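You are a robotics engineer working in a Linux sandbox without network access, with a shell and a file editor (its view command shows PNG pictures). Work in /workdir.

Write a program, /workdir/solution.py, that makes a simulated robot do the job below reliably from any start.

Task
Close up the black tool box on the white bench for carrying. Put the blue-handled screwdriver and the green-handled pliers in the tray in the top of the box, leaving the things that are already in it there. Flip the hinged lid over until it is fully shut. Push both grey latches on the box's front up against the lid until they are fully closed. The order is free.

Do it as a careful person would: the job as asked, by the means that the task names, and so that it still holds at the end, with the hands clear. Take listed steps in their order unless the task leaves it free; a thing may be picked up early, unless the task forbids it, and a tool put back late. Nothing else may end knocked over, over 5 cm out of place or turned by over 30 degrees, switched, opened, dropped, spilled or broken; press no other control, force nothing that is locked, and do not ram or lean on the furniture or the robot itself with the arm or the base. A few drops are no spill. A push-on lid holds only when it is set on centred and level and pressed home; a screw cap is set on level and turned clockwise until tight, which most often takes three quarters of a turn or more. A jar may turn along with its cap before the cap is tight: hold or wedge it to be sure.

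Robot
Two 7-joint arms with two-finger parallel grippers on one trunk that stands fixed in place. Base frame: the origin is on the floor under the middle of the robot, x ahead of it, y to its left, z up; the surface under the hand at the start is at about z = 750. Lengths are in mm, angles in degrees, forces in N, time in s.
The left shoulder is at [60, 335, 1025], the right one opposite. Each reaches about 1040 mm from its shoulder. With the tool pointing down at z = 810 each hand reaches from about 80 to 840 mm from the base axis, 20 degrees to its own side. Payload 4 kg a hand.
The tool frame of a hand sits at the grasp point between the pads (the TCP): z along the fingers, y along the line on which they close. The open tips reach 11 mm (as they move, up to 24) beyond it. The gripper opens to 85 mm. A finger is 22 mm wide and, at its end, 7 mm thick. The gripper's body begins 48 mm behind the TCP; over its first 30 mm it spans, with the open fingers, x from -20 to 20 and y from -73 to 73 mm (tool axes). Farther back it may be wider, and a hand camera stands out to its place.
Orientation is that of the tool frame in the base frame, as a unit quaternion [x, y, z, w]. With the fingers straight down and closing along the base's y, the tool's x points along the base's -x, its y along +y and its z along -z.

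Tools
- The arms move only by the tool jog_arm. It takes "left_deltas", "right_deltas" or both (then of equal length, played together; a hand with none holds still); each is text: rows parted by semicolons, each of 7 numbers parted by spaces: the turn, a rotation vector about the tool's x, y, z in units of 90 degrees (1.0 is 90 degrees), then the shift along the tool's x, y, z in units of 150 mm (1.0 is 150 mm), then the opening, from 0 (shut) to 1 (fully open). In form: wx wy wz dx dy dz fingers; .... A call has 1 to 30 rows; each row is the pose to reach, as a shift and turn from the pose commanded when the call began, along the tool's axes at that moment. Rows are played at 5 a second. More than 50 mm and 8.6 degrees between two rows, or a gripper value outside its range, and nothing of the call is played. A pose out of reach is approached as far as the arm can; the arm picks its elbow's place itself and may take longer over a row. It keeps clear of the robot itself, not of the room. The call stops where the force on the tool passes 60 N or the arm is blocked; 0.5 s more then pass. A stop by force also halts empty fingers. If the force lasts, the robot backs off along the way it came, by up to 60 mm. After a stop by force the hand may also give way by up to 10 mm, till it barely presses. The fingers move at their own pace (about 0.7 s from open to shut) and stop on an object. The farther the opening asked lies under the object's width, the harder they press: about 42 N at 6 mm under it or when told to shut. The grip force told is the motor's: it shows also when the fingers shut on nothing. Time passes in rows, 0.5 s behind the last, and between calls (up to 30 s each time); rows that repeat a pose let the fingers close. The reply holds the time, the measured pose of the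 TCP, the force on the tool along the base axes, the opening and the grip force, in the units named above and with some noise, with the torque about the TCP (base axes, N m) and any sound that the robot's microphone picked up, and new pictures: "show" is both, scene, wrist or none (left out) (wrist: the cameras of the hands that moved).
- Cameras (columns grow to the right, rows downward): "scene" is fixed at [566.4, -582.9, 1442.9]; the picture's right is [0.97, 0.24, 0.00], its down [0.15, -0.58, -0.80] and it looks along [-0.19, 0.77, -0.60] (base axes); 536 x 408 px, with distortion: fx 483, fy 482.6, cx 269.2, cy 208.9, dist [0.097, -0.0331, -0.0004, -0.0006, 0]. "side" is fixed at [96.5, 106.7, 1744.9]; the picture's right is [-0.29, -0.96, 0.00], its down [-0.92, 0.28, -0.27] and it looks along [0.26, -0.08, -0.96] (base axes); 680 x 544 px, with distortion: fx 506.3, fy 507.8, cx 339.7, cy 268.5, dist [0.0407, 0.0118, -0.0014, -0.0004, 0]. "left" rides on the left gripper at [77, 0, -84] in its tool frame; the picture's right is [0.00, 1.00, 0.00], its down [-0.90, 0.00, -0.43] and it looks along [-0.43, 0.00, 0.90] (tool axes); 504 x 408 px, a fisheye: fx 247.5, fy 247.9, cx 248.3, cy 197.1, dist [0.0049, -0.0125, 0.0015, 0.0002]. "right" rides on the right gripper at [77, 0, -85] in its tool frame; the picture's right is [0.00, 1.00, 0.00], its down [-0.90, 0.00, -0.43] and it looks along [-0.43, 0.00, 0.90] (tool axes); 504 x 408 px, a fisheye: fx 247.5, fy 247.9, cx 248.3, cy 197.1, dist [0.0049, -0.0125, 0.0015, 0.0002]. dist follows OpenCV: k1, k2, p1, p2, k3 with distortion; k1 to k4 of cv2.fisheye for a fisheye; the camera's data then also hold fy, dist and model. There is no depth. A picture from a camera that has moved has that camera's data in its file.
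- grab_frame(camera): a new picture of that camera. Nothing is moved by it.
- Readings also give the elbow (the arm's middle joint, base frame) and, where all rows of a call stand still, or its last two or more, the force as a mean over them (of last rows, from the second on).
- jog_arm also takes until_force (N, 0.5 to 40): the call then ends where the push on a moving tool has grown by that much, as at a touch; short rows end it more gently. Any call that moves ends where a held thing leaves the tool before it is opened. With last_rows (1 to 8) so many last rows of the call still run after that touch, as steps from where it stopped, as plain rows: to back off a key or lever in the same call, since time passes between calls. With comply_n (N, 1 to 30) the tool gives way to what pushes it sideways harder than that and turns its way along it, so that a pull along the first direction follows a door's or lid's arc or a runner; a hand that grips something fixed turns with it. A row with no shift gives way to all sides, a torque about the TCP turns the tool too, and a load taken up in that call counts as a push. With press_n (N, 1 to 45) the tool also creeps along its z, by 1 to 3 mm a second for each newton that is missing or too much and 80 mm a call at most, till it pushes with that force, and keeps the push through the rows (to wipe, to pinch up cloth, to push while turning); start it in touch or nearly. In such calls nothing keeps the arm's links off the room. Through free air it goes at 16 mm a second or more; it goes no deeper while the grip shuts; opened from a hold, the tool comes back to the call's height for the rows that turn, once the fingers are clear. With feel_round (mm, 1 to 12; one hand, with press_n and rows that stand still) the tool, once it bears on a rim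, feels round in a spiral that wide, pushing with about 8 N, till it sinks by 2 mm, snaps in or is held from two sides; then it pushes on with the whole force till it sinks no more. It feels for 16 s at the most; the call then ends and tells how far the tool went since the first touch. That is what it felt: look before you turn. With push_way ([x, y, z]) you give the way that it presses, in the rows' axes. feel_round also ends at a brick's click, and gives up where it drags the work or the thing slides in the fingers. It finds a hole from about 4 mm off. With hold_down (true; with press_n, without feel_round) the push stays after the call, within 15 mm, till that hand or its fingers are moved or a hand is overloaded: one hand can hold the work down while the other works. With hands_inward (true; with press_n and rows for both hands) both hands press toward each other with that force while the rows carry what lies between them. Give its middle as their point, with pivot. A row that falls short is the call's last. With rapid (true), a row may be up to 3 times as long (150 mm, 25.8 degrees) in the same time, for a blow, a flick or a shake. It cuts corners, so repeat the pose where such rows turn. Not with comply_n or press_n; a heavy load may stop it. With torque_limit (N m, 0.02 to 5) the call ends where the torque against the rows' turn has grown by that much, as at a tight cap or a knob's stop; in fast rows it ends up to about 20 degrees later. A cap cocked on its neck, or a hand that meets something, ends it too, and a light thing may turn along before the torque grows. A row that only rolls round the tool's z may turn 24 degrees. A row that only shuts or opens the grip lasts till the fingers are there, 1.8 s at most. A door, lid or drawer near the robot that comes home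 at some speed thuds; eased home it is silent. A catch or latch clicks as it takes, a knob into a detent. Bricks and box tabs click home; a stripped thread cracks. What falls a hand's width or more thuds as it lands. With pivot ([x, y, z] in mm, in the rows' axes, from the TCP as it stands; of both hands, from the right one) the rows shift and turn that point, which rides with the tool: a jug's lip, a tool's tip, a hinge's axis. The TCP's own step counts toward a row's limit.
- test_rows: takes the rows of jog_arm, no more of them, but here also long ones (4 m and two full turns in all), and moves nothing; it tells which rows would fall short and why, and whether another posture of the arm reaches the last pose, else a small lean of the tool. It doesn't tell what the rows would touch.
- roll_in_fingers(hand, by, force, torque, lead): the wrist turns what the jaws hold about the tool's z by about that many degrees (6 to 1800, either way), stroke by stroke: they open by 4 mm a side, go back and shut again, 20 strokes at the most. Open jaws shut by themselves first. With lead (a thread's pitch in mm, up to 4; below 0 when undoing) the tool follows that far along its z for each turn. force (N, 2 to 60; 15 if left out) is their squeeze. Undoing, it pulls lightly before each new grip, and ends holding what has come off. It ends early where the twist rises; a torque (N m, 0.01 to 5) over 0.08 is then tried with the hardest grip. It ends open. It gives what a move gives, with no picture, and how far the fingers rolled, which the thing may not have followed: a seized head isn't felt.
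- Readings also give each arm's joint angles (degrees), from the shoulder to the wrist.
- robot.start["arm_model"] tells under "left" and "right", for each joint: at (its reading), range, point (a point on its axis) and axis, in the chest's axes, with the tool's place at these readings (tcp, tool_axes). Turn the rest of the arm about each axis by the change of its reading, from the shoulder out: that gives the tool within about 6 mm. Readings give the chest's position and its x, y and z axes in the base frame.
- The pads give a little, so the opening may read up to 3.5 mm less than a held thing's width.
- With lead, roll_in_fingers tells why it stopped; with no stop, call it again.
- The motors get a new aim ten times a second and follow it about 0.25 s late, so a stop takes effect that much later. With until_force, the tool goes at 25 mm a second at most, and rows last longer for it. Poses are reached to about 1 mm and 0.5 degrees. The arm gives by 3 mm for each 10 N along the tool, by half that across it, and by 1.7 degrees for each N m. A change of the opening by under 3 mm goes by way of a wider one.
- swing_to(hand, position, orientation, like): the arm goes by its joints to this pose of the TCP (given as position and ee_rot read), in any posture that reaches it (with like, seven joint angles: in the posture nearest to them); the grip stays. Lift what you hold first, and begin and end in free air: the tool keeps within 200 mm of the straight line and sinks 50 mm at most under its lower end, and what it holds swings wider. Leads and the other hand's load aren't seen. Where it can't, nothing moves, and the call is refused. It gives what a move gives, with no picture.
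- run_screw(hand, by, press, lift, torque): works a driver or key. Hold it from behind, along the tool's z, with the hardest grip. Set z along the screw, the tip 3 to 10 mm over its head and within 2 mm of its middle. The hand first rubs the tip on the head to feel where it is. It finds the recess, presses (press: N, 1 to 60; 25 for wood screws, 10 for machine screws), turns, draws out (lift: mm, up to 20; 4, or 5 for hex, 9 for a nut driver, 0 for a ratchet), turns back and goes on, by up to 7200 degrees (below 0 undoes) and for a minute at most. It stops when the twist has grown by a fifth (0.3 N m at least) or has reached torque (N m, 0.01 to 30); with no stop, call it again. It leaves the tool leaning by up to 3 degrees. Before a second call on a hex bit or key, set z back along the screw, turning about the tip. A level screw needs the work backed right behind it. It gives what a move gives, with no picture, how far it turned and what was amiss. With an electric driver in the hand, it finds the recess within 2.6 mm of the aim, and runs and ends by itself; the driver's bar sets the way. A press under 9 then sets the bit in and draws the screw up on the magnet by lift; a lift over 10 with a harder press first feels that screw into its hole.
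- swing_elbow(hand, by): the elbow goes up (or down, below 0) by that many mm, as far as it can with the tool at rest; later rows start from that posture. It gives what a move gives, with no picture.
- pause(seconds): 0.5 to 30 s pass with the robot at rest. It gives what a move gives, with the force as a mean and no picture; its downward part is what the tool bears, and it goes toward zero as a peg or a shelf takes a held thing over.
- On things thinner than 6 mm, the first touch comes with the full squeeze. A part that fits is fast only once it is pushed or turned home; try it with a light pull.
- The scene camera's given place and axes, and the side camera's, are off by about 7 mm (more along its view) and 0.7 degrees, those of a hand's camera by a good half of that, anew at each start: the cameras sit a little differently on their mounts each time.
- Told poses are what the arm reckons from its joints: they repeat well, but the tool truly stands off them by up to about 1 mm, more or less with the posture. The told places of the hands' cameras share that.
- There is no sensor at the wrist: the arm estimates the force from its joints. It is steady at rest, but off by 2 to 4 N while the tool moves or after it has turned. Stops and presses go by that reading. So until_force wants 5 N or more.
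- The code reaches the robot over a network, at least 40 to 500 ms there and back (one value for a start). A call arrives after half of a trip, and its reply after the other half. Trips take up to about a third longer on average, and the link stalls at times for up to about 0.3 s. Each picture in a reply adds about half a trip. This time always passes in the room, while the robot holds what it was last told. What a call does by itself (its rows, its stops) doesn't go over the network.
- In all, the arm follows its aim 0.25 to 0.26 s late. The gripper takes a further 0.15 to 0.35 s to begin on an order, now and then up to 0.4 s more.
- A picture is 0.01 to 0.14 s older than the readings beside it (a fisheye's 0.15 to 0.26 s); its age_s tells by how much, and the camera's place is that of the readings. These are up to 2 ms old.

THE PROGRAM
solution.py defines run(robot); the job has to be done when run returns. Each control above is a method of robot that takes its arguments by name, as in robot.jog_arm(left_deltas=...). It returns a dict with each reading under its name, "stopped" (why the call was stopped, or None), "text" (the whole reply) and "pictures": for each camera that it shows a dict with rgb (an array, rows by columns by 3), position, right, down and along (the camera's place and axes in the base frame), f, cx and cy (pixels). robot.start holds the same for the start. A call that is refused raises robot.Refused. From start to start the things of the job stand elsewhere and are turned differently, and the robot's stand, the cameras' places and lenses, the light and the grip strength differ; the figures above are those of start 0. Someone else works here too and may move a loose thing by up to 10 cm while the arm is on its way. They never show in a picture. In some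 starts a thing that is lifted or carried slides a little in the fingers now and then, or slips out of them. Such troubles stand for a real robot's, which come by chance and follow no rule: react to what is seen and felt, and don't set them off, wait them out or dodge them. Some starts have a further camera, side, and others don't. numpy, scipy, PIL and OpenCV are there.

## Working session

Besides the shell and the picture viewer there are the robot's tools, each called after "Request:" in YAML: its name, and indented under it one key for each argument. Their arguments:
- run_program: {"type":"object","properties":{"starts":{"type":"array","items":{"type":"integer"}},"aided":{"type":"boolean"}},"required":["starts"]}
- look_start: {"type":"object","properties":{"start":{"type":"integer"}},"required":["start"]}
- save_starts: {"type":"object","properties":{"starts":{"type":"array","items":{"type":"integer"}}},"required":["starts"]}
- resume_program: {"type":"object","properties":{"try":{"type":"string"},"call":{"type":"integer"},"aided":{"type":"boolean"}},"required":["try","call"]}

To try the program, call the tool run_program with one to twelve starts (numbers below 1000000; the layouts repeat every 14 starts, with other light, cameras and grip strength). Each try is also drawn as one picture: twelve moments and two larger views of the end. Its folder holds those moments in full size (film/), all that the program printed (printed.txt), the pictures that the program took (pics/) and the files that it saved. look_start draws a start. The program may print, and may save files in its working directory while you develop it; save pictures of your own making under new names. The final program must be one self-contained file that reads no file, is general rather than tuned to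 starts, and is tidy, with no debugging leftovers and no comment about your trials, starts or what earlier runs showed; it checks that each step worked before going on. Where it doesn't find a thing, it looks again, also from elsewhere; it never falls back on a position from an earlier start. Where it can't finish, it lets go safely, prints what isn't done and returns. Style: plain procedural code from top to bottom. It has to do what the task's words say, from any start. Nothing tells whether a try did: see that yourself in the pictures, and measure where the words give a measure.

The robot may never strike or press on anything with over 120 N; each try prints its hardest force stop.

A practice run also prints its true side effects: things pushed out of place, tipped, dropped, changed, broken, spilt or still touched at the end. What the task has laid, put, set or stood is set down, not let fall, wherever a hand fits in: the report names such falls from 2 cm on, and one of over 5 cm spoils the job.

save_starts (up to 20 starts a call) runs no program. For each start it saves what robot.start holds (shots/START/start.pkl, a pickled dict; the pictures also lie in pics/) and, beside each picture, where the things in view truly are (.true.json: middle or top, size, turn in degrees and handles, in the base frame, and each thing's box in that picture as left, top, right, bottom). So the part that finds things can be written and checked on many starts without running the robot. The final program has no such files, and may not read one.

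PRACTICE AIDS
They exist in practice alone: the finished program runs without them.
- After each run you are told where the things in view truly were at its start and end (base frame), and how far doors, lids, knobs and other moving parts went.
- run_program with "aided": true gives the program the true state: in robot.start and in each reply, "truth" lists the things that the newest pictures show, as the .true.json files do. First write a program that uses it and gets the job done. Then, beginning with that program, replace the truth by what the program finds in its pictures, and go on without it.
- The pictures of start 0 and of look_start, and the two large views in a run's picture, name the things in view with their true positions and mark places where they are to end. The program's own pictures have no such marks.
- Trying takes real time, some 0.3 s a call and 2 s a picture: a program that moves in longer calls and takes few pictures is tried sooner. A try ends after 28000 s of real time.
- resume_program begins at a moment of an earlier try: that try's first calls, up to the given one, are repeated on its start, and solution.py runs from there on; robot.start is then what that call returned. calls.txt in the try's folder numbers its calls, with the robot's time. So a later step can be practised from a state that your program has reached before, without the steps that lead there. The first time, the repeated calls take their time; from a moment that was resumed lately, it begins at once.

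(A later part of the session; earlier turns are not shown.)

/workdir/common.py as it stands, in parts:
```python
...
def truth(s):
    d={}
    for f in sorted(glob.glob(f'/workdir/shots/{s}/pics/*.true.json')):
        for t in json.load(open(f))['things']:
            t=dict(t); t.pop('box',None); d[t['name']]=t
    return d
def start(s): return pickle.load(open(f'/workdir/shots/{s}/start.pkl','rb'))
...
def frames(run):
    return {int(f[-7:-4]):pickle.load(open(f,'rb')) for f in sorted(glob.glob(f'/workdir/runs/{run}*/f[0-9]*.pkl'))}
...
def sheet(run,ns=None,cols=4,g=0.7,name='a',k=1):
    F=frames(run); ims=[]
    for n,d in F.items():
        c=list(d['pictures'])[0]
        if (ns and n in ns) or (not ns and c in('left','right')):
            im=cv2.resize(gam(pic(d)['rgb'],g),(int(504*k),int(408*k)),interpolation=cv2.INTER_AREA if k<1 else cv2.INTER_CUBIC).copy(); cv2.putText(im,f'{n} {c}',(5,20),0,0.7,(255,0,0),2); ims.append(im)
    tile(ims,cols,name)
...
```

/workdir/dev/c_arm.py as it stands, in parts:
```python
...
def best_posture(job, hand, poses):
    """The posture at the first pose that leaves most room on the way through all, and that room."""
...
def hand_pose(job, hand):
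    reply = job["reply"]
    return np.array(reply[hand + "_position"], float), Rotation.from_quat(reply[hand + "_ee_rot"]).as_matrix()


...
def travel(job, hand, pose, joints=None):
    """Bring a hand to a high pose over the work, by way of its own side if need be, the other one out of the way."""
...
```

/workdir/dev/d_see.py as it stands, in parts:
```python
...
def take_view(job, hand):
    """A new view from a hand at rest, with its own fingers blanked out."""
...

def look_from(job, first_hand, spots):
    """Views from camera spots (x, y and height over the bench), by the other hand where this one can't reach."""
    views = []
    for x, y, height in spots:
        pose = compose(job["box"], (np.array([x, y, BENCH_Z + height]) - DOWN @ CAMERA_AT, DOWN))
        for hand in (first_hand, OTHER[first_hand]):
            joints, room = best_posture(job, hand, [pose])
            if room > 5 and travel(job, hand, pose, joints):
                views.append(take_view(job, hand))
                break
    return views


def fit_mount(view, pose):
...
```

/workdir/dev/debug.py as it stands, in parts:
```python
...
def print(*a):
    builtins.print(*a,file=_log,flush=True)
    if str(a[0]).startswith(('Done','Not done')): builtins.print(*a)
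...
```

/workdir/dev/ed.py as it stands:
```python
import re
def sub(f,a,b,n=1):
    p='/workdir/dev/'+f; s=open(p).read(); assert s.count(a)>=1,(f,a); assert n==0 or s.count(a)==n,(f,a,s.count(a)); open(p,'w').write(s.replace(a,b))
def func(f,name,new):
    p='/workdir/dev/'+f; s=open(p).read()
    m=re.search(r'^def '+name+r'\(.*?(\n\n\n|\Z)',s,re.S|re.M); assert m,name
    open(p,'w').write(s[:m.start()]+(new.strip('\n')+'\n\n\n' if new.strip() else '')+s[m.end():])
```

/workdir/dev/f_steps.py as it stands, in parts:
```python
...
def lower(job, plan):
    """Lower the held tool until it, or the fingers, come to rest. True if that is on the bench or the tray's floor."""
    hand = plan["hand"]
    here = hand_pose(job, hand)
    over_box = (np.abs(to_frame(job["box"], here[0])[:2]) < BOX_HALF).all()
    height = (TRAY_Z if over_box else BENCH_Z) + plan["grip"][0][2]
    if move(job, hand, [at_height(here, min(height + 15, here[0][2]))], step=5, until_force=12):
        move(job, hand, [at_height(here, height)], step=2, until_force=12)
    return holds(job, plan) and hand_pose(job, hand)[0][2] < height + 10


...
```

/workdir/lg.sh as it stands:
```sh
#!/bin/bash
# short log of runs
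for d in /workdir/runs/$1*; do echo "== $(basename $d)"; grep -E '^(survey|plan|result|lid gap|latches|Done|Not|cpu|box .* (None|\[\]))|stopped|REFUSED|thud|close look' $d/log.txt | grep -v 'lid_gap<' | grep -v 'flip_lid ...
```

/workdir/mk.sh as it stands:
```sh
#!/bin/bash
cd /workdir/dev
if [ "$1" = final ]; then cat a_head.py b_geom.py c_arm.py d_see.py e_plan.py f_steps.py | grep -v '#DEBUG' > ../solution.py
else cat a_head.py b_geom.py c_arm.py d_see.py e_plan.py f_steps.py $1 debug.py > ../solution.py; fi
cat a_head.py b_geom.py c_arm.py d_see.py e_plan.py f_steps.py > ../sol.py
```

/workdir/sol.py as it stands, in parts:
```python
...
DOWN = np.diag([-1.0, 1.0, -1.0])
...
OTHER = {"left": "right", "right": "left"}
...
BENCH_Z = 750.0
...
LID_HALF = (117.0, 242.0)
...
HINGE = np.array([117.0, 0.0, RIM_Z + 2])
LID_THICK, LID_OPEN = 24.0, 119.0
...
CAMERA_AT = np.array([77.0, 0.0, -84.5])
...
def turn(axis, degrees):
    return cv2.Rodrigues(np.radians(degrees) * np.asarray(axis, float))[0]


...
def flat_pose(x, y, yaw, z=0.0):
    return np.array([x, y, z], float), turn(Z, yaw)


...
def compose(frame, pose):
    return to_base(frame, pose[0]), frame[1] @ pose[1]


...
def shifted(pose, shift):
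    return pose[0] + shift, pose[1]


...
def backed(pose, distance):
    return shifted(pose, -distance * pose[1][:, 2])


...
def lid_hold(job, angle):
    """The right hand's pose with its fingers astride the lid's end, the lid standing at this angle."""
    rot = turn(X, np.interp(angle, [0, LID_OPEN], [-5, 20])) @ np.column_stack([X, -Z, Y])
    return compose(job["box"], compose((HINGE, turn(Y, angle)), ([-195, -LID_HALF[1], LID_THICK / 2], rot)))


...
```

Request:
run_program:
  starts: [5,6,8,10,12]
  aided: true

```text
start 5: the program ran to its end; ended at 301 s after 104 calls; force stops 0; side effects: none; picture: runs/013_start5/film.png
truly, at the start (base frame, mm): blue screwdriver middle [345.0, 139.0, 762.0], turned -128.0 degrees; tool box tray top [581.0, -20.0, 836.0], turned 90.0 degrees; green pliers middle [363.0, -127.0, 756.0], turned 122.0 degrees; tool box lid middle [769.0, -20.0, 975.0], turned to 119.0 degrees (shut 0.0, open 119.0); left tool box latch middle [429.0, -170.0, 860.0], turned to 75.4 degrees (shut 0.0, open 165.0); right tool box latch middle [429.0, 130.0, 860.0], turned to 75.4 degrees (shut 0.0, open 165.0); marking crayon middle [523.0, 29.0, 843.0], turned 96.0 degrees; tool tray middle [581.0, -20.0, 847.0], turned 90.0 degrees; open tool box middle [579.0, -20.0, 815.0], turned 90.0 degrees; pale coir ply middle [365.0, -379.0, 752.0], its own corners [[196.0, -315.0, 752.0], [199.0, -414.0, 752.0], [532.0, -476.0, 752.0], [537.0, -293.0, 752.0]], 100% lying open; long coir sheet middle [375.0, -379.0, 751.0], its own corners [[176.0, -314.0, 751.0], [178.0, -414.0, 751.0], [572.0, -476.0, 751.0], [579.0, -296.0, 751.0]], 100% lying open; tiny coir wisp middle [216.0, -298.0, 754.0]
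truly, at the end (base frame, mm): blue screwdriver middle [591.0, 88.0, 848.0], turned 89.0 degrees; tool box tray top [586.0, -19.0, 836.0], turned 89.0 degrees; green pliers middle [586.0, -122.0, 842.0], turned 89.0 degrees; tool box lid middle [774.0, -23.0, 975.0], turned to 119.0 degrees (shut 0.0, open 119.0); left tool box latch middle [431.0, -166.0, 860.0], turned to 75.7 degrees (shut 0.0, open 165.0); right tool box latch middle [437.0, 134.0, 860.0], turned to 76.1 degrees (shut 0.0, open 165.0); water spray trigger middle [629.0, 520.0, 930.0], turned to -0.0 degrees (shut 0.0, open 20.0); kitchen scale middle [380.0, 460.0, 759.0], turned 90.0 degrees; kitchen scale tare button middle [466.0, 515.0, 769.0], slid to -0.0 (shut 0.0, open 2.0); pale coir ply middle [365.0, -379.0, 752.0], its own corners [[196.0, -315.0, 752.0], [199.0, -414.0, 752.0], [532.0, -476.0, 752.0], [537.0, -293.0, 752.0]], 100% lying open; long coir sheet middle [375.0, -379.0, 751.0], its own corners [[176.0, -314.0, 751.0], [178.0, -414.0, 751.0], [572.0, -476.0, 751.0], [579.0, -296.0, 751.0]], 100% lying open; measuring jug middle [635.0, 390.0, 822.0], turned -30.0 degrees; wooden stirring stick middle [460.0, 335.0, 753.0], turned 2.0 degrees
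truly, parts that move: tool box lid turns from 0 (shut) to 119 (open) degrees: 119 at the start, 119 to 119 on the way, 119 at the end; left tool box latch turns from 0 (shut) to 165 (open) degrees: 75.4 at the start, 75.4 to 75.7 on the way, 75.7 at the end; right tool box latch turns from 0 (shut) to 165 (open) degrees: 75.4 at the start, 75.4 to 76.1 on the way, 76.1 at the end; water spray trigger turns from 0 (shut) to 20 (open) degrees: -0 at the start, -0 to -0 on the way, -0 at the end; kitchen scale tare button slides from 0 (shut) to 2 (open) mm: -0 at the start, -0 to -0 on the way, -0 at the end
Not done: the tools are in the tray, but the lid isn't shut and the latches are left open.

start 6: the program ran to its end; ended at 185 s after 71 calls; force stops 0; side effects: none; picture: runs/013_start6/film.png
truly, at the start (base frame, mm): blue screwdriver middle [369.0, 169.0, 762.0], turned 99.0 degrees; tool box tray top [587.0, -20.0, 836.0], turned 90.0 degrees; green pliers middle [301.0, -7.0, 756.0], turned -144.0 degrees; tool box lid middle [775.0, -20.0, 975.0], turned to 119.0 degrees (shut 0.0, open 119.0); left tool box latch middle [435.0, -170.0, 860.0], turned to 75.4 degrees (shut 0.0, open 165.0); right tool box latch middle [435.0, 130.0, 860.0], turned to 75.4 degrees (shut 0.0, open 165.0); marking crayon middle [529.0, 29.0, 843.0], turned 96.0 degrees; tool tray middle [587.0, -20.0, 847.0], turned 90.0 degrees; open tool box middle [585.0, -20.0, 815.0], turned 90.0 degrees
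truly, at the end (base frame, mm): blue screwdriver middle [592.0, 87.0, 848.0], turned 89.0 degrees; tool box tray top [595.0, -20.0, 836.0], turned 88.0 degrees; green pliers middle [590.0, -125.0, 842.0], turned 88.0 degrees; tool box lid middle [783.0, -25.0, 975.0], turned to 119.0 degrees (shut 0.0, open 119.0); left tool box latch middle [438.0, -165.0, 860.0], turned to 75.7 degrees (shut 0.0, open 165.0); right tool box latch middle [447.0, 135.0, 860.0], turned to 75.2 degrees (shut 0.0, open 165.0); water spray trigger middle [629.0, 520.0, 930.0], turned to -0.0 degrees (shut 0.0, open 20.0); kitchen scale middle [380.0, 460.0, 759.0], turned 90.0 degrees; kitchen scale tare button middle [466.0, 515.0, 769.0], slid to -0.0 (shut 0.0, open 2.0); pale coir ply middle [365.0, -379.0, 752.0], its own corners [[196.0, -315.0, 752.0], [199.0, -414.0, 752.0], [532.0, -476.0, 752.0], [537.0, -293.0, 752.0]], 100% lying open; long coir sheet middle [375.0, -379.0, 751.0], its own corners [[176.0, -314.0, 751.0], [178.0, -414.0, 751.0], [572.0, -476.0, 751.0], [579.0, -296.0, 751.0]], 100% lying open; measuring jug middle [635.0, 390.0, 822.0], turned -30.0 degrees; wooden stirring stick middle [460.0, 335.0, 753.0], turned 2.0 degrees
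truly, parts that move: tool box lid turns from 0 (shut) to 119 (open) degrees: 119 at the start, 119 to 119 on the way, 119 at the end; left tool box latch turns from 0 (shut) to 165 (open) degrees: 75.4 at the start, 75.4 to 75.7 on the way, 75.7 at the end; right tool box latch turns from 0 (shut) to 165 (open) degrees: 75.4 at the start, 74.4 to 75.4 on the way, 75.2 at the end; water spray trigger turns from 0 (shut) to 20 (open) degrees: -0 at the start, -0 to -0 on the way, -0 at the end; kitchen scale tare button slides from 0 (shut) to 2 (open) mm: -0 at the start, -0 to -0 on the way, -0 at the end
Not done: the tools are in the tray, but the lid isn't shut and the latches are left open.

start 8: the program ran to its end; ended at 432 s after 151 calls; force stops 0; side effects: none; picture: runs/013_start8/film.png
truly, at the start (base frame, mm): blue screwdriver middle [372.0, 161.0, 762.0], turned 93.0 degrees; tool box tray top [588.0, -20.0, 836.0], turned 90.0 degrees; green pliers middle [338.0, -122.0, 756.0], turned -98.0 degrees; tool box lid middle [776.0, -20.0, 975.0], turned to 119.0 degrees (shut 0.0, open 119.0); left tool box latch middle [436.0, -170.0, 860.0], turned to 75.4 degrees (shut 0.0, open 165.0); right tool box latch middle [436.0, 130.0, 860.0], turned to 75.4 degrees (shut 0.0, open 165.0); marking crayon middle [530.0, 29.0, 843.0], turned 96.0 degrees; tool tray middle [588.0, -20.0, 847.0], turned 90.0 degrees; steel bracket middle [654.0, 100.0, 844.0], turned 90.0 degrees; open tool box middle [586.0, -20.0, 815.0], turned 90.0 degrees; wooden stirring stick middle [460.0, 335.0, 753.0], turned 2.0 degrees; pale coir ply middle [365.0, -379.0, 752.0], its own corners [[196.0, -315.0, 752.0], [199.0, -414.0, 752.0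], [532.0, -476.0, 752.0], [537.0, -293.0, 752.0]], 100% lying open; long coir sheet middle [375.0, -379.0, 751.0], its own corners [[176.0, -314.0, 751.0], [178.0, -414.0, 751.0], [572.0, -476.0, 751.0], [579.0, -296.0, 751.0]], 100% lying open; tiny coir wisp middle [216.0, -298.0, 754.0]; measuring jug middle [635.0, 390.0, 822.0], turned -30.0 degrees
truly, at the end (base frame, mm): blue screwdriver middle [593.0, 82.0, 849.0], turned 89.0 degrees; tool box tray top [594.0, -19.0, 836.0], turned 89.0 degrees; green pliers middle [601.0, -131.0, 842.0], turned -91.0 degrees; tool box lid middle [783.0, -23.0, 975.0], turned to 119.0 degrees (shut 0.0, open 119.0); left tool box latch middle [440.0, -167.0, 860.0], turned to 75.2 degrees (shut 0.0, open 165.0); right tool box latch middle [445.0, 133.0, 860.0], turned to 76.2 degrees (shut 0.0, open 165.0); water spray trigger middle [629.0, 520.0, 930.0], turned to -0.0 degrees (shut 0.0, open 20.0); kitchen scale middle [380.0, 460.0, 759.0], turned 90.0 degrees; kitchen scale tare button middle [466.0, 515.0, 769.0], slid to -0.0 (shut 0.0, open 2.0); pale coir ply middle [365.0, -379.0, 752.0], its own corners [[196.0, -315.0, 752.0], [199.0, -414.0, 752.0], [532.0, -476.0, 752.0], [537.0, -293.0, 752.0]], 100% lying open; long coir sheet middle [375.0, -379.0, 751.0], its own corners [[176.0, -314.0, 751.0], [178.0, -414.0, 751.0], [572.0, -476.0, 751.0], [579.0, -296.0, 751.0]], 100% lying open; measuring jug middle [635.0, 390.0, 822.0], turned -30.0 degrees; wooden stirring stick middle [460.0, 335.0, 753.0], turned 2.0 degrees
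truly, parts that move: tool box lid turns from 0 (shut) to 119 (open) degrees: 119 at the start, 119 to 119 on the way, 119 at the end; left tool box latch turns from 0 (shut) to 165 (open) degrees: 75.4 at the start, 74.8 to 75.4 on the way, 75.2 at the end; right tool box latch turns from 0 (shut) to 165 (open) degrees: 75.4 at the start, 74.9 to 76.2 on the way, 76.2 at the end; water spray trigger turns from 0 (shut) to 20 (open) degrees: -0 at the start, -0 to -0 on the way, -0 at the end; kitchen scale tare button slides from 0 (shut) to 2 (open) mm: -0 at the start, -0 to -0 on the way, -0 at the end
Not done: the tools are in the tray, but the lid isn't shut and the latches are left open.

start 10: the program ran to its end; ended at 284 s after 105 calls; force stops 0; side effects: none; picture: runs/013_start10/film.png
truly, at the start (base frame, mm): blue screwdriver middle [362.0, 20.0, 762.0], turned 103.0 degrees; tool box tray top [602.0, -20.0, 836.0], turned 90.0 degrees; green pliers middle [384.0, -144.0, 756.0], turned -172.0 degrees; tool box lid middle [790.0, -20.0, 975.0], turned to 119.0 degrees (shut 0.0, open 119.0); left tool box latch middle [450.0, -170.0, 860.0], turned to 75.4 degrees (shut 0.0, open 165.0); right tool box latch middle [450.0, 130.0, 860.0], turned to 75.4 degrees (shut 0.0, open 165.0); marking crayon middle [544.0, 29.0, 843.0], turned 96.0 degrees; steel bracket middle [668.0, 100.0, 844.0], turned 90.0 degrees; tool tray middle [602.0, -20.0, 847.0], turned 90.0 degrees; wooden stirring stick middle [460.0, 335.0, 753.0], turned 2.0 degrees; open tool box middle [600.0, -20.0, 815.0], turned 90.0 degrees; measuring jug middle [635.0, 390.0, 822.0], turned -30.0 degrees
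truly, at the end (base frame, mm): blue screwdriver middle [601.0, -126.0, 848.0], turned -88.0 degrees; tool box tray top [602.0, -20.0, 836.0], turned 90.0 degrees; green pliers middle [592.0, 92.0, 842.0], turned -90.0 degrees; tool box lid middle [790.0, -20.0, 975.0], turned to 119.0 degrees (shut 0.0, open 119.0); left tool box latch middle [450.0, -170.0, 860.0], turned to 75.7 degrees (shut 0.0, open 165.0); right tool box latch middle [450.0, 130.0, 860.0], turned to 75.7 degrees (shut 0.0, open 165.0); water spray trigger middle [629.0, 520.0, 930.0], turned to -0.0 degrees (shut 0.0, open 20.0); kitchen scale middle [380.0, 460.0, 759.0], turned 90.0 degrees; kitchen scale tare button middle [466.0, 515.0, 769.0], slid to -0.0 (shut 0.0, open 2.0); pale coir ply middle [365.0, -379.0, 752.0], its own corners [[196.0, -315.0, 752.0], [199.0, -414.0, 752.0], [532.0, -476.0, 752.0], [537.0, -293.0, 752.0]], 100% lying open; long coir sheet middle [375.0, -379.0, 751.0], its own corners [[176.0, -314.0, 751.0], [178.0, -414.0, 751.0], [572.0, -476.0, 751.0], [579.0, -296.0, 751.0]], 100% lying open; measuring jug middle [635.0, 390.0, 822.0], turned -30.0 degrees; wooden stirring stick middle [460.0, 335.0, 753.0], turned 2.0 degrees
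truly, parts that move: tool box lid turns from 0 (shut) to 119 (open) degrees: 119 at the start, 119 to 119 on the way, 119 at the end; left tool box latch turns from 0 (shut) to 165 (open) degrees: 75.4 at the start, 75.4 to 75.7 on the way, 75.7 at the end; right tool box latch turns from 0 (shut) to 165 (open) degrees: 75.4 at the start, 75.4 to 75.7 on the way, 75.7 at the end; water spray trigger turns from 0 (shut) to 20 (open) degrees: -0 at the start, -0 to -0 on the way, -0 at the end; kitchen scale tare button slides from 0 (shut) to 2 (open) mm: -0 at the start, -0 to -0 on the way, -0 at the end
Not done: the tools are in the tray, but the lid isn't shut and the latches are left open.

start 12: the program ran to its end; ended at 86 s after 26 calls; force stops 0; side effects: tool box was pushed out of place; picture: runs/013_start12/film.png
truly, at the start (base frame, mm): blue screwdriver middle [350.0, 246.0, 762.0], turned -138.0 degrees; tool box tray top [601.0, 30.0, 836.0], turned 90.0 degrees; green pliers middle [355.0, -94.0, 756.0], turned -177.0 degrees; tool box lid middle [789.0, 30.0, 975.0], turned to 119.0 degrees (shut 0.0, open 119.0); left tool box latch middle [449.0, -120.0, 860.0], turned to 75.4 degrees (shut 0.0, open 165.0); right tool box latch middle [449.0, 180.0, 860.0], turned to 75.4 degrees (shut 0.0, open 165.0); marking crayon middle [543.0, 79.0, 843.0], turned 96.0 degrees; steel bracket middle [667.0, 150.0, 844.0], turned 90.0 degrees; tool tray middle [601.0, 30.0, 847.0], turned 90.0 degrees; wooden stirring stick middle [460.0, 385.0, 753.0], turned 2.0 degrees; open tool box middle [599.0, 30.0, 815.0], turned 90.0 degrees; measuring jug middle [635.0, 440.0, 822.0], turned -30.0 degrees
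truly, at the end (base frame, mm): blue screwdriver middle [438.0, 220.0, 762.0], turned -128.0 degrees; tool box tray top [664.0, 24.0, 836.0], turned 103.0 degrees; green pliers middle [507.0, -105.0, 756.0], turned 173.0 degrees; tool box lid middle [848.0, 68.0, 975.0], turned to 119.0 degrees (shut 0.0, open 119.0); left tool box latch middle [552.0, -158.0, 860.0], turned to 76.1 degrees (shut 0.0, open 165.0); right tool box latch middle [482.0, 134.0, 860.0], turned to 76.1 degrees (shut 0.0, open 165.0); water spray trigger middle [629.0, 570.0, 930.0], turned to -0.0 degrees (shut 0.0, open 20.0); kitchen scale middle [380.0, 510.0, 759.0], turned 90.0 degrees; wooden stirring stick middle [460.0, 385.0, 753.0], turned 2.0 degrees; measuring jug middle [635.0, 440.0, 822.0], turned -30.0 degrees; pale coir ply middle [365.0, -329.0, 752.0], its own corners [[196.0, -265.0, 752.0], [199.0, -364.0, 752.0], [532.0, -426.0, 752.0], [537.0, -243.0, 752.0]], 100% lying open; long coir sheet middle [375.0, -329.0, 751.0], its own corners [[176.0, -264.0, 751.0], [178.0, -364.0, 751.0], [572.0, -426.0, 751.0], [579.0, -246.0, 751.0]], 100% lying open; kitchen scale tare button middle [466.0, 565.0, 769.0], slid to -0.0 (shut 0.0, open 2.0)
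truly, parts that move: tool box lid turns from 0 (shut) to 119 (open) degrees: 119 at the start, 119 to 119 on the way, 119 at the end; left tool box latch turns from 0 (shut) to 165 (open) degrees: 75.4 at the start, 75.4 to 76.1 on the way, 76.1 at the end; right tool box latch turns from 0 (shut) to 165 (open) degrees: 75.4 at the start, 75.4 to 76.1 on the way, 76.1 at the end; water spray trigger turns from 0 (shut) to 20 (open) degrees: -0 at the start, -0 to -0 on the way, -0 at the end; kitchen scale tare button slides from 0 (shut) to 2 (open) mm: -0 at the start, -0 to -0 on the way, -0 at the end
Not done: the pliers and the screwdriver didn't get into the tray; lid and latches are left open.
```

```bash
cd /workdir; ./lg.sh 013 170 | grep -v -e 'close look' -e 'result True' -e '^Not' -e '^cpu'
```

```text
== 013_start10
survey {'pliers': ([442, -148, 750], -117), 'screwdriver': ([468, -6, 750], 65)}
plan carry screwdriver left [-48.   4.  30.] [ 0.5  -0.18 -0.85] 39 [[-131, 16, 750], [-131, 16, 762], [-161, 16, 762], [-161, 16, 910], [0, -108, 910], [0, -108, 836]]
survey {'pliers': ([442, -148, 750], -117), 'screwdriver': ([596, -126, 836], -91)}
plan rake pliers left [-35.  -6.  27.] [ 0.    0.34 -0.94] 0 [[-159, -126, 750], [-217, -96, 750]]
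survey {'pliers': ([419, -138, 750], -71), 'screwdriver': ([596, -128, 836], -91)}
plan carry pliers left [11.  0. 26.] [ 0.5   0.   -0.87] 52 [[-179, -117, 750], [-179, -117, 762], [-224, -117, 762], [-224, -117, 910], [-6, 108, 910], [-6, 108, 836]]
survey {'pliers': ([591, 95, 836], -90), 'screwdriver': ([596, -128, 836], -91)}
== 013_start12
box False None
survey {'pliers': None, 'screwdriver': None}
== 013_start5
survey {'pliers': ([435, -130, 750], 91), 'screwdriver': ([341, 45, 750], -129)}
plan carry screwdriver left [-34.   0.  27.] [-0.26  0.   -0.97] 51 [[-248, 59, 750], [-248, 59, 762], [-248, 59, 762], [-248, 59, 910], [0, 108, 910], [0, 108, 836]]
survey {'pliers': ([435, -130, 750], 91), 'screwdriver': ([588, 89, 836], 92)}
plan rake pliers left [ 50. -17.  27.] [ 0.   -0.47 -0.88] 0 [[-152, -112, 750], [-217, -114, 750]]
survey {'pliers': ([411, -138, 750], 131), 'screwdriver': ([588, 89, 836], 92)}
plan carry pliers left [33.  0. 26.] [-0.5   0.   -0.87] 52 [[-176, -120, 750], [-176, -120, 762], [-221, -120, 762], [-221, -120, 910], [0, -102, 910], [0, -102, 836]]
survey {'pliers': ([586, -122, 836], 89), 'screwdriver': ([588, 89, 836], 92)}
== 013_start6
survey {'pliers': ([298, -9, 750], -144), 'screwdriver': ([453, 146, 750], 52)}
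plan carry pliers right [22.  0. 26.] [ 0.  0. -1.] 52 [[-295, 5, 750], [-295, 5, 762], [-265, 5, 762], [-265, 5, 910], [0, -102, 910], [0, -102, 836]]
survey {'pliers': ([587, -129, 836], 88), 'screwdriver': ([452, 146, 750], 53)}
plan carry screwdriver right [-46.   0.  27.] [ 0.5   0.   -0.87] 51 [[-143, 163, 750], [-143, 163, 762], [-203, 163, 762], [-203, 163, 910], [0, 108, 910], [0, 108, 836]
survey {'pliers': ([589, -129, 836], 89), 'screwdriver': ([587, 86, 836], 92)}
== 013_start8
survey {'pliers': ([441, -123, 750], -86), 'screwdriver': ([454, 137, 750], 54)}
plan carry screwdriver right [-46.   0.  27.] [ 0.5   0.   -0.87] 51 [[-138, 161, 750], [-138, 161, 762], [-213, 161, 762], [-213, 161, 910], [0, 108, 910], [0, 108, 836]
  #44 jog_a lower<carry r t142 p[591.9, 35.9, 875.8] F[0 -0 1] o24.3 q[11 49 -21 76 -17 46 76]  stopped in row 7 (right hand): the force on the tool changed by as much as
result False
survey {'pliers': ([441, -123, 750], -86), 'screwdriver': ([586, 81, 836], 94)}
plan carry screwdriver left [-38.   0.  26.] [ 0.  0. -1.] 51 [[-6, 107, 836], [-6, 107, 848], [-6, 107, 848], [-6, 107, 882], [0, 108, 882], [0, 108, 836]]
result False
survey {'pliers': ([441, -124, 750], -86), 'screwdriver': ([579, 74, 836], 101)}
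plan carry screwdriver left [-38.   0.  26.] [ 0.  0. -1.] 51 [[-13, 100, 836], [-13, 100, 848], [-13, 100, 848], [-13, 100, 882], [0, 108, 882], [0, 108, 836]]
survey {'pliers': ([441, -124, 750], -86), 'screwdriver': ([589, 79, 836], 94)}
plan rake pliers right [-35.  -4.  26.] [ 0.    0.34 -0.94] 0 [[-149, -100, 750], [-213, -105, 750]]
survey {'pliers': ([399, -124, 750], -53), 'screwdriver': ([586, 78, 836], 95)}
plan carry pliers left [11.  0. 26.] [ 0.5   0.   -0.87] 52 [[-191, -101, 750], [-191, -101, 762], [-202, -90, 762], [-202, -90, 910], [12, -108, 910], [12, -108, 836]]
survey {'pliers': ([601, -134, 836], -89), 'screwdriver': ([588, 80, 836], 93)}
```

```bash
cd /workdir; grep -E '^box|swing' runs/013_start12/log.txt | tail -9 | cut -c1-120; sed -n '/#40 /,/#68 /p' runs/013_start8/log.txt | grep -v -e pause -e grab -e '  find' -e look_from | sed 's/\.0\b//g' | cut -c1-170; python3 -c "
import common as C
F=C.frames('013_start12'); C.sheet('013_start12',list(F)[-2:],cols=2,name='a')"
```

```text
  #5 swing travel<look_from r t14 p[443.8, -94.5, 1076.1] F[-1 1 0] o85.3 q[30 19 -2 78 0 83 148] 
  #8 swing travel<look_from r t19 p[442.8, 145.6, 1075.3] F[-1 0 1] o85.3 q[51 46 -1 31 1 103 129] 
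  #11 swing park<travel r t26 p[389.7, -420.2, 1180.1] F[-2 -1 1] o85.3 q[-13 4 2 78 -0 98 136] 
  #12 swing travel<stow_tools l t30 p[233.5, -97.3, 1010.1] F[0 -1 -0] o85.3 q[64 23 -31 95 42 72 71] 
  #17 swing park<travel l t54 p[389.7, 420.2, 1180.3] F[1 -3 2] o0.0 q[-15 4 0 78 0 98 135] 
  #18 swing travel<stow_tools r t59 p[252.7, 258.9, 1010.2] F[0 1 1] o85.3 q[75 44 -24 58 45 85 81] 
  #23 swing travel<look_from r t81 p[568.8, 26.0, 1055.2] F[-3 -1 0] o0.0 q[35 48 -1 31 0 101 145] 
box False None
  #26 swing park<run r t86 p[390.1, -419.9, 1180.3] F[-3 -0 -1] o0.0 q[-14 4 2 78 -0 98 136] 
  #40 jog_a carry<stow_tools r t121 p[424.2, 101.3, 788.1] F[2 1 -2] o24.8 q[42 42 -8 113 -7 -5 16] 
  #41 jog_a lead<carry r t125 p[352.8, 99.9, 937.2] F[1 -0 -2] o24.8 q[66 19 12 115 -12 16 10] 
  #42 jog_a lead<carry r t136 p[591.5, 36.2, 934.4] F[0 -1 0] o24.3 q[12 44 -20 72 -17 54 73] 
  #43 jog_a lower<carry r t139 p[591.2, 36.1, 878.3] F[-1 1 -2] o24.3 q[11 48 -20 76 -17 46 76] 
  #44 jog_a lower<carry r t142 p[591.9, 35.9, 875.8] F[0 -0 1] o24.3 q[11 49 -21 76 -17 46 76]  stopped in row 7 (right hand): the force on the tool changed by as much as
  #45 jog_a carry<stow_tools r t144 p[590.9, 35.9, 875.7] F[1 -2 1] o39.7 q[11 49 -21 76 -17 46 76] 
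  #46 jog_a withdraw<carry r t147 p[590.4, -19.7, 970.9] F[0 -0 -1] o39.7 q[5 40 -22 74 -17 58 76] 
  #47 jog_a withdraw<carry r t148 p[589.9, -19.7, 1010.1] F[1 1 -0] o39.7 q[5 38 -22 69 -16 64 74] 
result False
box False (array([591.1, -25.7,   0. ]), np.float64(-0.7))
   edge 236
survey {'pliers': ([441, -123, 750], -86), 'screwdriver': ([586, 81, 836], 94)}
plan carry screwdriver left [-38.   0.  26.] [ 0.  0. -1.] 51 [[-6, 107, 836], [-6, 107, 848], [-6, 107, 848], [-6, 107, 882], [0, 108, 882], [0, 108, 836]]
  #57 swing park<travel r t173 p[390.1, -420.4, 1180.1] F[1 0 -1] o39.7 q[-10 4 7 78 -1 98 136] like[-15 4 0 77 -0 98 135]
  #58 swing travel<reach_for l t178 p[588.4, 44, 1009.9] F[1 0 -0] o0 q[28 43 -0 49 0 88 58] 
  #59 jog_a reach_for<carry l t179 p[589.1, 43.1, 971.5] F[1 1 -0] o51.6 q[28 44 -1 55 0 82 58] 
   close look screwdriver 110 [ 2.8 -5.4  0. ] [ 0.   0.  -3.2] 0.9169592652025632
  #62 jog_a reach_for<carry l t183 p[592, 47.2, 906] F[1 1 0] o51.6 q[27 46 -1 63 1 71 60] 
   close look screwdriver 45 [-0.6 -3.5  0. ] [ 0.   0.  -4.8] 0.8457607361420235
  #65 jog_a reach_for<carry l t189 p[591.4, 47, 861.9] F[-0 1 1] o51.6 q[27 49 -3 66 2 65 65] 
  #66 jog_a carry<stow_tools l t191 p[591.9, 46.6, 862.1] F[-0 0 1] o24.8 q[27 49 -3 65 2 66 65] 
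  #67 jog_a carry<stow_tools l t193 p[592.4, 46.6, 874.5] F[1 1 -2] o24.8 q[26 48 -3 64 2 68 65] 
  #68 jog_a lead<carry l t195 p[588.5, 43.2, 907.7] F[2 -0 -2] o0 q[28 46 -2 62 1 72 58] 
```

View /workdir/pics/a.png

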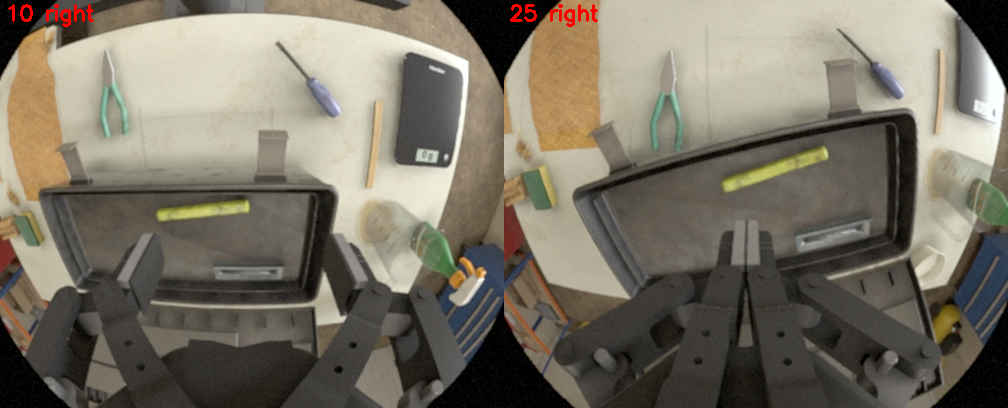

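```bash
cd /workdir; cat > /tmp/e4.py <<'E'
import sys; sys.path.insert(0,'/workdir/dev')
from ed import *
func('d_see.py','look_from','''
def look_from(job, first_hand, spots):
    """Views from camera spots (x, y and height over the bench); by the other hand or turned round, if out of reach."""
    views = []
    for x, y, height in spots:
        for rot, hand in itertools.product((DOWN, turn(Z, 180) @ DOWN), (first_hand, OTHER[first_hand])):
            pose = compose(job["box"], (np.array([x, y, BENCH_Z + height]) - rot @ CAMERA_AT, rot))
            joints, room = best_posture(job, hand, [pose])
            if room > 5 and travel(job, hand, pose, joints):
                views.append(take_view(job, hand))
                break
    return views
''')
sub('f_steps.py','hand_pose(job, hand)[0][2] < height + 10','hand_pose(job, hand)[0][2] < height + 18')
sub('f_steps.py','min(height + 15, here[0][2])','min(height + 25, here[0][2])')
E
python3 /tmp/e4.py; sed -n '1,/^    return _stow/p' dev/t_wall.py > dev/t_wall3.py; ./mk.sh t_wall3.py
```

```text
(no output)
```

Request:
run_program:
  starts: [12,4]
  aided: true

```text
start 12: the program ran to its end; ended at 419 s after 128 calls; force stops 1, the hardest at 60 N; side effects: tool box was pushed out of place; picture: runs/014_start12/film.png
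truly, at the start (base frame, mm): blue screwdriver middle [350.0, 246.0, 762.0], turned -138.0 degrees; tool box tray top [601.0, 30.0, 836.0], turned 90.0 degrees; green pliers middle [355.0, -94.0, 756.0], turned -177.0 degrees; tool box lid middle [789.0, 30.0, 975.0], turned to 119.0 degrees (shut 0.0, open 119.0); left tool box latch middle [449.0, -120.0, 860.0], turned to 75.4 degrees (shut 0.0, open 165.0); right tool box latch middle [449.0, 180.0, 860.0], turned to 75.4 degrees (shut 0.0, open 165.0); marking crayon middle [543.0, 79.0, 843.0], turned 96.0 degrees; steel bracket middle [667.0, 150.0, 844.0], turned 90.0 degrees; tool tray middle [601.0, 30.0, 847.0], turned 90.0 degrees; wooden stirring stick middle [460.0, 385.0, 753.0], turned 2.0 degrees; open tool box middle [599.0, 30.0, 815.0], turned 90.0 degrees; measuring jug middle [635.0, 440.0, 822.0], turned -30.0 degrees
truly, at the end (base frame, mm): blue screwdriver middle [699.0, 66.0, 848.0], turned 104.0 degrees; tool box tray top [668.0, 27.0, 836.0], turned 104.0 degrees; green pliers middle [638.0, 129.0, 842.0], turned -76.0 degrees; tool box lid middle [851.0, 71.0, 975.0], turned to 119.0 degrees (shut 0.0, open 119.0); left tool box latch middle [556.0, -155.0, 860.0], turned to 76.3 degrees (shut 0.0, open 165.0); right tool box latch middle [485.0, 136.0, 860.0], turned to 76.4 degrees (shut 0.0, open 165.0); water spray trigger middle [629.0, 570.0, 930.0], turned to -0.0 degrees (shut 0.0, open 20.0); kitchen scale middle [380.0, 510.0, 759.0], turned 90.0 degrees; wooden stirring stick middle [460.0, 385.0, 753.0], turned 2.0 degrees; measuring jug middle [635.0, 440.0, 822.0], turned -30.0 degrees; pale coir ply middle [365.0, -329.0, 752.0], its own corners [[196.0, -265.0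, 752.0], [199.0, -364.0, 752.0], [532.0, -426.0, 752.0], [537.0, -243.0, 752.0]], 100% lying open; long coir sheet middle [375.0, -329.0, 751.0], its own corners [[176.0, -264.0, 751.0], [178.0, -364.0, 751.0], [572.0, -426.0, 751.0], [579.0, -246.0, 751.0]], 100% lying open; kitchen scale tare button middle [466.0, 565.0, 769.0], slid to -0.0 (shut 0.0, open 2.0)
truly, parts that move: tool box lid turns from 0 (shut) to 119 (open) degrees: 119 at the start, 119 to 119 on the way, 119 at the end; left tool box latch turns from 0 (shut) to 165 (open) degrees: 75.4 at the start, 75.4 to 76.3 on the way, 76.3 at the end; right tool box latch turns from 0 (shut) to 165 (open) degrees: 75.4 at the start, 75.4 to 76.4 on the way, 76.4 at the end; water spray trigger turns from 0 (shut) to 20 (open) degrees: -0 at the start, -0 to -0 on the way, -0 at the end; kitchen scale tare button slides from 0 (shut) to 2 (open) mm: -0 at the start, -0 to -0 on the way, -0 at the end
Not done: the tools are in the tray, but the lid isn't shut and the latches are left open.

start 4: the program ran to its end; ended at 399 s after 150 calls; force stops 0; side effects: none; picture: runs/014_start4/film.png
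truly, at the start (base frame, mm): blue screwdriver middle [358.0, 157.0, 762.0], turned 88.0 degrees; tool box tray top [505.0, -20.0, 836.0], turned 90.0 degrees; green pliers middle [279.0, -2.0, 756.0], turned -88.0 degrees; tool box lid middle [693.0, -20.0, 975.0], turned to 119.0 degrees (shut 0.0, open 119.0); left tool box latch middle [353.0, -170.0, 860.0], turned to 75.4 degrees (shut 0.0, open 165.0); right tool box latch middle [353.0, 130.0, 860.0], turned to 75.4 degrees (shut 0.0, open 165.0); tool tray middle [505.0, -20.0, 847.0], turned 90.0 degrees; marking crayon middle [447.0, 29.0, 843.0], turned 96.0 degrees; steel bracket middle [571.0, 100.0, 844.0], turned 90.0 degrees; open tool box middle [503.0, -20.0, 815.0], turned 90.0 degrees; long coir sheet middle [375.0, -379.0, 751.0], its own corners [[176.0, -314.0, 751.0], [178.0, -414.0, 751.0], [572.0, -476.0, 751.0], [579.0, -296.0, 751.0]], 100% lying open; pale coir ply middle [365.0, -379.0, 752.0], its own corners [[196.0, -315.0, 752.0], [199.0, -414.0, 752.0], [532.0, -476.0, 752.0], [537.0, -293.0, 752.0]], 100% lying open; wooden stirring stick middle [460.0, 335.0, 753.0], turned 2.0 degrees; tiny coir wisp middle [216.0, -298.0, 754.0]; measuring jug middle [635.0, 390.0, 822.0], turned -30.0 degrees; water spray trigger middle [629.0, 520.0, 930.0], turned to -0.0 degrees (shut 0.0, open 20.0)
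truly, at the end (base frame, mm): blue screwdriver middle [504.0, 84.0, 848.0], turned 90.0 degrees; tool box tray top [505.0, -20.0, 836.0], turned 90.0 degrees; green pliers middle [517.0, -127.0, 842.0], turned -90.0 degrees; tool box lid middle [503.0, -20.0, 902.0], turned to -0.0 degrees (shut 0.0, open 119.0); left tool box latch middle [387.0, -170.0, 885.0], turned to -0.0 degrees (shut 0.0, open 165.0); right tool box latch middle [387.0, 130.0, 885.0], turned to 0.1 degrees (shut 0.0, open 165.0); kitchen scale middle [380.0, 460.0, 759.0], turned 90.0 degrees; kitchen scale tare button middle [466.0, 515.0, 769.0], slid to -0.0 (shut 0.0, open 2.0); pale coir ply middle [365.0, -379.0, 752.0], its own corners [[196.0, -315.0, 752.0], [199.0, -414.0, 752.0], [532.0, -476.0, 752.0], [537.0, -293.0, 752.0]], 100% lying open; long coir sheet middle [375.0, -379.0, 751.0], its own corners [[176.0, -314.0, 751.0], [178.0, -414.0, 751.0], [572.0, -476.0, 751.0], [579.0, -296.0, 751.0]], 100% lying open; measuring jug middle [635.0, 390.0, 822.0], turned -30.0 degrees; wooden stirring stick middle [460.0, 335.0, 753.0], turned 2.0 degrees
truly, parts that move: tool box lid turns from 0 (shut) to 119 (open) degrees: 119 at the start, -0 to 119 on the way, -0 at the end; left tool box latch turns from 0 (shut) to 165 (open) degrees: 75.4 at the start, -0 to 76 on the way, -0 at the end; right tool box latch turns from 0 (shut) to 165 (open) degrees: 75.4 at the start, 0.1 to 110.7 on the way, 0.1 at the end; water spray trigger turns from 0 (shut) to 20 (open) degrees: -0 at the start, -0 to -0 on the way, -0 at the end; kitchen scale tare button slides from 0 (shut) to 2 (open) mm: -0 at the start, -0 to -0 on the way, -0 at the end
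Done: both tools are in the tray, the lid is shut and both latches are closed.
```

```bash
cd /workdir; ./lg.sh 014 170 | grep -v -e 'close look' -e 'result True' -e '^Not' -e '^cpu'; grep ^box runs/014_start12/log.txt
```

```text
== 014_start12
  #22 jog_a stow_tools<run r t74 p[355.4, 265.3, 794.1] F[-0 -0 -3] o0 q[67 59 -18 69 54 58 72]  stops so far: 1, the hardest at 60 N stopped in row 7 (right hand): the f
box False None
survey {'pliers': ([509, -105, 750], 175), 'screwdriver': ([405, 218, 750], -104)}
plan carry pliers left [22.  0. 26.] [ 0.  0. -1.] 52 [[-183, -91, 750], [-183, -91, 762], [-213, -91, 762], [-213, -91, 910], [0, 102, 910], [0, 102, 836]]
survey {'pliers': ([637, 134, 836], -76), 'screwdriver': ([405, 219, 750], -105)}
plan carry screwdriver left [-34.   0.  27.] [-0.26  0.   -0.97] 51 [[-207, 249, 750], [-207, 249, 762], [-207, 249, 762], [-207, 249, 910], [42, 30, 910], [42, 30, 836]]
survey {'pliers': ([637, 134, 836], -76), 'screwdriver': ([690, 61, 836], 110)}
lid gap -8.216780755299396
lid gap -9.116780755299374
lid gap -9.416780755299442
== 014_start4
survey {'pliers': ([280, -5, 750], -87), 'screwdriver': ([377, 156, 750], 76)}
plan carry pliers right [22.  0. 26.] [ 0.  0. -1.] 52 [[-226, 17, 750], [-226, 17, 762], [-196, 17, 762], [-196, 17, 910], [12, -108, 910], [12, -108, 836]]
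survey {'pliers': ([517, -127, 836], -90), 'screwdriver': ([377, 156, 750], 76)}
plan carry screwdriver left [-65.   9.  33.] [ 0.5  -0.35 -0.79] 39 [[-129, 178, 750], [-129, 178, 755], [-214, 93, 755], [-214, 93, 750]]
survey {'pliers': ([518, -127, 836], -90), 'screwdriver': ([289, 64, 750], 77)}
plan carry screwdriver left [-38.   0.  26.] [ 0.  0. -1.] 51 [[-215, 87, 750], [-215, 87, 762], [-215, 87, 762], [-215, 87, 910], [0, 108, 910], [0, 108, 836]]
survey {'pliers': ([517, -127, 836], -90), 'screwdriver': ([498, 84, 836], 97)}
lid gap 1.5832192447005582
latches [77, 112]
latches [0, 113]
latches [0, 82]
latches [0, 0]
Done: both tools are in the tray, the lid is shut and both latches are closed.
box False (array([596.5,  25.8,   0. ]), np.float64(0.2))
box False None
box False (array([665.2,  26.7,   0. ]), np.float64(13.8))
box False (array([665.8,  26.5,   0. ]), np.float64(13.9))
box False (array([665.6,  26.2,   0. ]), np.float64(13.9))
box False (array([666. ,  26.2,   0. ]), np.float64(13.9))
box False (array([666. ,  26.3,   0. ]), np.float64(13.9))
box False (array([666. ,  26.2,   0. ]), np.float64(13.9))
```

```bash
cd /workdir; grep -E 'flip_lid' runs/014_start12/log.txt | head -8 | sed 's/\.0\b//g; s/stops so far: ., the hardest at 60 N//' | cut -c1-200; sed -n '/plan carry screwdriver left \[-65/,/^result/p' runs/014_start4/log.txt | grep -v -e pause -e grab | sed 's/\.0\b//g' | cut -c1-150;  grep -E 'stow_tools<run' runs/014_start4/log.txt | sed 's/\.0\b//g' | cut -c1-150
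cat > dev/off10.py <<'E'
import sys; sys.path.insert(0,'/workdir/dev')
from off6 import *
def room(job):
    arc = [lid_hold(job, angle) for angle in np.linspace(LID_OPEN, 5.5, 25)]
    outside = backed(arc[0], 70); high = shifted(outside, [-150, -30, 60])
    return best_posture(job, "right", [high, outside] + arc[::4])[1]
st=C.start(0)
for s in range(14):
    p=C.truth(s)['tool box lid']['pivot']
    print(s,p[0]-117,p[1],round(room({'robot':types.SimpleNamespace(start=C.start(s)),'box':flat_pose(p[0]-117,p[1],0)})),end='; ')
for yaw in (-15,0,15):
  print('\nyaw',yaw)
  for x in (450,550,600,650,700):
    print(x,['%.0f'%room({'robot':types.SimpleNamespace(start=st),'box':flat_pose(x,y,yaw)}) for y in (-120,-20,30,85,140,185)])
E
python3 dev/off10.py
```

```text
  #92 swing park<flip_lid r t303 p[390.1, -420.8, 1180] F[-2 0 1] o0 q[-12 4 5 78 -0 98 136]  
  #93 jog_a flip_lid<shut_lid r t305 p[389.4, -460.3, 1118] F[-3 -0 1] o70.5 q[-16 5 7 88 -1 87 143]  
  #94 swing park<flip_lid r t306 p[390, -419.5, 1180.3] F[-3 -2 1] o70.5 q[-12 4 4 78 -0 98 136]  
  #104 swing park<flip_lid r t342 p[390.4, -420.2, 1179.9] F[-2 -1 -1] o0 q[-14 4 1 78 -0 98 136]  
  #105 jog_a flip_lid<shut_lid r t343 p[389.4, -460, 1118.3] F[-3 -2 -2] o70.5 q[-18 6 4 87 -0 87 142]  
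  #106 swing park<flip_lid r t345 p[389.6, -419.5, 1180.5] F[-2 -2 -1] o70.5 q[-14 4 1 78 0 98 136]  
  #116 swing park<flip_lid r t380 p[389.9, -420, 1180.5] F[-2 -3 -2] o0 q[-14 4 1 78 0 98 135]  
  #117 jog_a flip_lid<shut_lid r t381 p[389.7, -460.1, 1117.5] F[-3 -3 0] o70.5 q[-18 6 4 87 -0 87 142]  
plan carry screwdriver left [-65.   9.  33.] [ 0.5  -0.35 -0.79] 39 [[-129, 178, 750], [-129, 178, 755], [-214, 93, 755], [-214, 93, 750]]
  #50 swing park<travel r t124 p[390, -420.1, 1180.5] F[1 3 -3] o40.5 q[-9 4 8 78 -1 98 136] like[-15 4 0 77 -0 98 135]
  #51 swing travel<reach_for l t132 p[301.7, 50.7, 1009.9] F[1 -0 4] o85.1 q[53 24 -32 100 42 87 -1] 
  #52 jog_a reach_for<carry l t134 p[302.1, 50.9, 869.4] F[1 0 0] o39.2 q[57 38 -28 110 50 72 -18] 
   close look screwdriver 110 [ 2.3 -2.9  0. ] [ 0.   0.  -0.7] 0.8060847263865979
  #55 jog_a reach_for<carry l t138 p[334.6, 79.2, 818.5] F[2 1 2] o39.2 q[54 42 -24 116 59 63 -23] 
   close look screwdriver 45 [4.2 0.3 0. ] [0.  0.  0.5] 0.7517405865357306
  #58 jog_a reach_for<carry l t143 p[355.8, 100.1, 783] F[-2 -0 -0] o39.2 q[51 47 -22 118 65 58 -27] 
  #59 jog_a carry<stow_tools l t145 p[355.7, 100.2, 783.1] F[-1 0 0] o26.4 q[51 46 -22 118 65 58 -27] 
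  #60 jog_a carry<stow_tools l t146 p[355.8, 100.1, 787.7] F[0 -1 -1] o26.4 q[51 46 -22 118 65 58 -27] 
  #61 jog_a lead<carry l t147 p[352.6, 95, 788.6] F[0 0 -3] o26.4 q[52 46 -22 117 64 59 -26] 
  #62 jog_a lead<carry l t153 p[268.4, 9.3, 787.6] F[-1 -1 0] o26.4 q[65 51 -26 105 54 69 -28] 
  #63 jog_a lower<carry l t154 p[268.6, 9.6, 787.6] F[0 -1 -1] o26.4 q[65 51 -26 105 54 69 -28] 
  #64 jog_a lower<carry l t155 p[268.2, 9.6, 782.9] F[1 -1 -0] o26.4 q[65 51 -26 105 54 69 -29] 
  #65 jog_a carry<stow_tools l t157 p[268.2, 9.6, 783.1] F[1 0 0] o39.6 q[65 51 -26 105 54 69 -29] 
  #66 jog_a withdraw<carry l t158 p[258.4, 1, 799.4] F[-0 2 0] o39.6 q[66 50 -27 104 52 71 -27] 
  #67 jog_a withdraw<carry l t161 p[259.6, 2.1, 1009.8] F[1 0 1] o39.6 q[61 29 -33 92 41 94 -6] 
result True
  #12 jog_a stow_tools<run r t25 p[306.6, 134.3, 778.8] F[-2 0 3] o0 q[66 48 -17 100 63 46 52] 
  #13 jog_a stow_tools<run r t28 p[337.4, 133.8, 776.4] F[-10 0 -0] o0 q[63 49 -17 99 64 45 55] 
  #14 jog_a stow_tools<run r t33 p[263.5, 130.9, 1012.2] F[1 0 -2] o0 q[64 28 -29 87 43 73 76] 
0 538.0 85.0 27; 1 572.0 -20.0 25; 2 538.0 33.0 27; 3 578.0 -20.0 23; 4 503.0 -20.0 26; 5 578.0 -20.0 23; 6 584.0 -20.0 20; 7 568.0 30.0 25; 8 586.0 -20.0 20; 9 538.0 23.0 27; 10 599.0 -20.0 13; 11 538.0 69.0 27; 12 599.0 30.0 23; 13 538.0 25.0 27; 
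yaw -15
450 ['16', '9', '2', '-inf', '-inf', '-inf']
550 ['23', '21', '16', '12', '10', '10']
600 ['26', '28', '24', '21', '19', '19']
650 ['25', '26', '27', '28', '28', '27']
700 ['11', '23', '23', '24', '24', '26']

yaw 0
450 ['13', '24', '26', '22', '18', '17']
550 ['10', '26', '26', '26', '26', '26']
600 ['-inf', '13', '23', '24', '23', '22']
650 ['-inf', '-inf', '-inf', '-inf', '4', '7']
700 ['-inf', '-inf', '-inf', '-inf', '-inf', '-inf']

yaw 15
450 ['-inf', '18', '24', '26', '26', '25']
550 ['-inf', '-inf', '-inf', '-inf', '-inf', '-inf']
600 ['-inf', '-inf', '-inf', '-inf', '-inf', '-inf']
650 ['-inf', '-inf', '-inf', '-inf', '-inf', '-inf']
700 ['-inf', '-inf', '-inf', '-inf', '-inf', '-inf']
```

```bash
cd /workdir; cat > dev/off10.py <<'E'
import sys; sys.path.insert(0,'/workdir/dev')
from off6 import *
def hold(job, angle, slant, along):
    k=angle/LID_OPEN
    rot = turn(Z,slant*k)@turn(X, np.interp(angle, [0, LID_OPEN], [-5, 20])) @ np.column_stack([X, -Z, Y])
    return compose(job["box"], compose((HINGE, turn(Y, angle)), ([-195+k*along, -LID_HALF[1], LID_THICK / 2], rot)))
def room(job,*a):
    arc = [hold(job, angle,*a) for angle in np.linspace(LID_OPEN, 5.5, 25)]
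    outside = backed(arc[0], 70); high = shifted(outside, [-150, -30, 60])
    return best_posture(job, "right", [high, outside] + arc[::4])[1]
st=C.start(0)
for a in ((0,0),(20,0),(40,0),(20,40),(40,60)):
  print(a,[['%.0f'%room({'robot':types.SimpleNamespace(start=st),'box':flat_pose(x,y,yaw)},*a) for x,y in ((550,30),(600,-120),(600,-20),(650,-20),(700,-20),(700,85))] for yaw in (0,15)])
E
python3 dev/off10.py | tr -d "'"
```

```text
(0, 0) [[26, -inf, 13, -inf, -inf, -inf], [-inf, -inf, -inf, -inf, -inf, -inf]]
(20, 0) [[26, 11, 22, 12, -inf, 1], [9, -inf, -inf, -inf, -inf, -inf]]
(40, 0) [[18, 5, 11, 3, -inf, 2], [2, -inf, -inf, -inf, -inf, -inf]]
(20, 40) [[25, 11, 18, 10, -inf, 7], [8, -inf, -inf, -inf, -inf, -inf]]
(40, 60) [[9, -inf, 3, 0, -inf, -inf], [-inf, -inf, -inf, -inf, -inf, -inf]]
```

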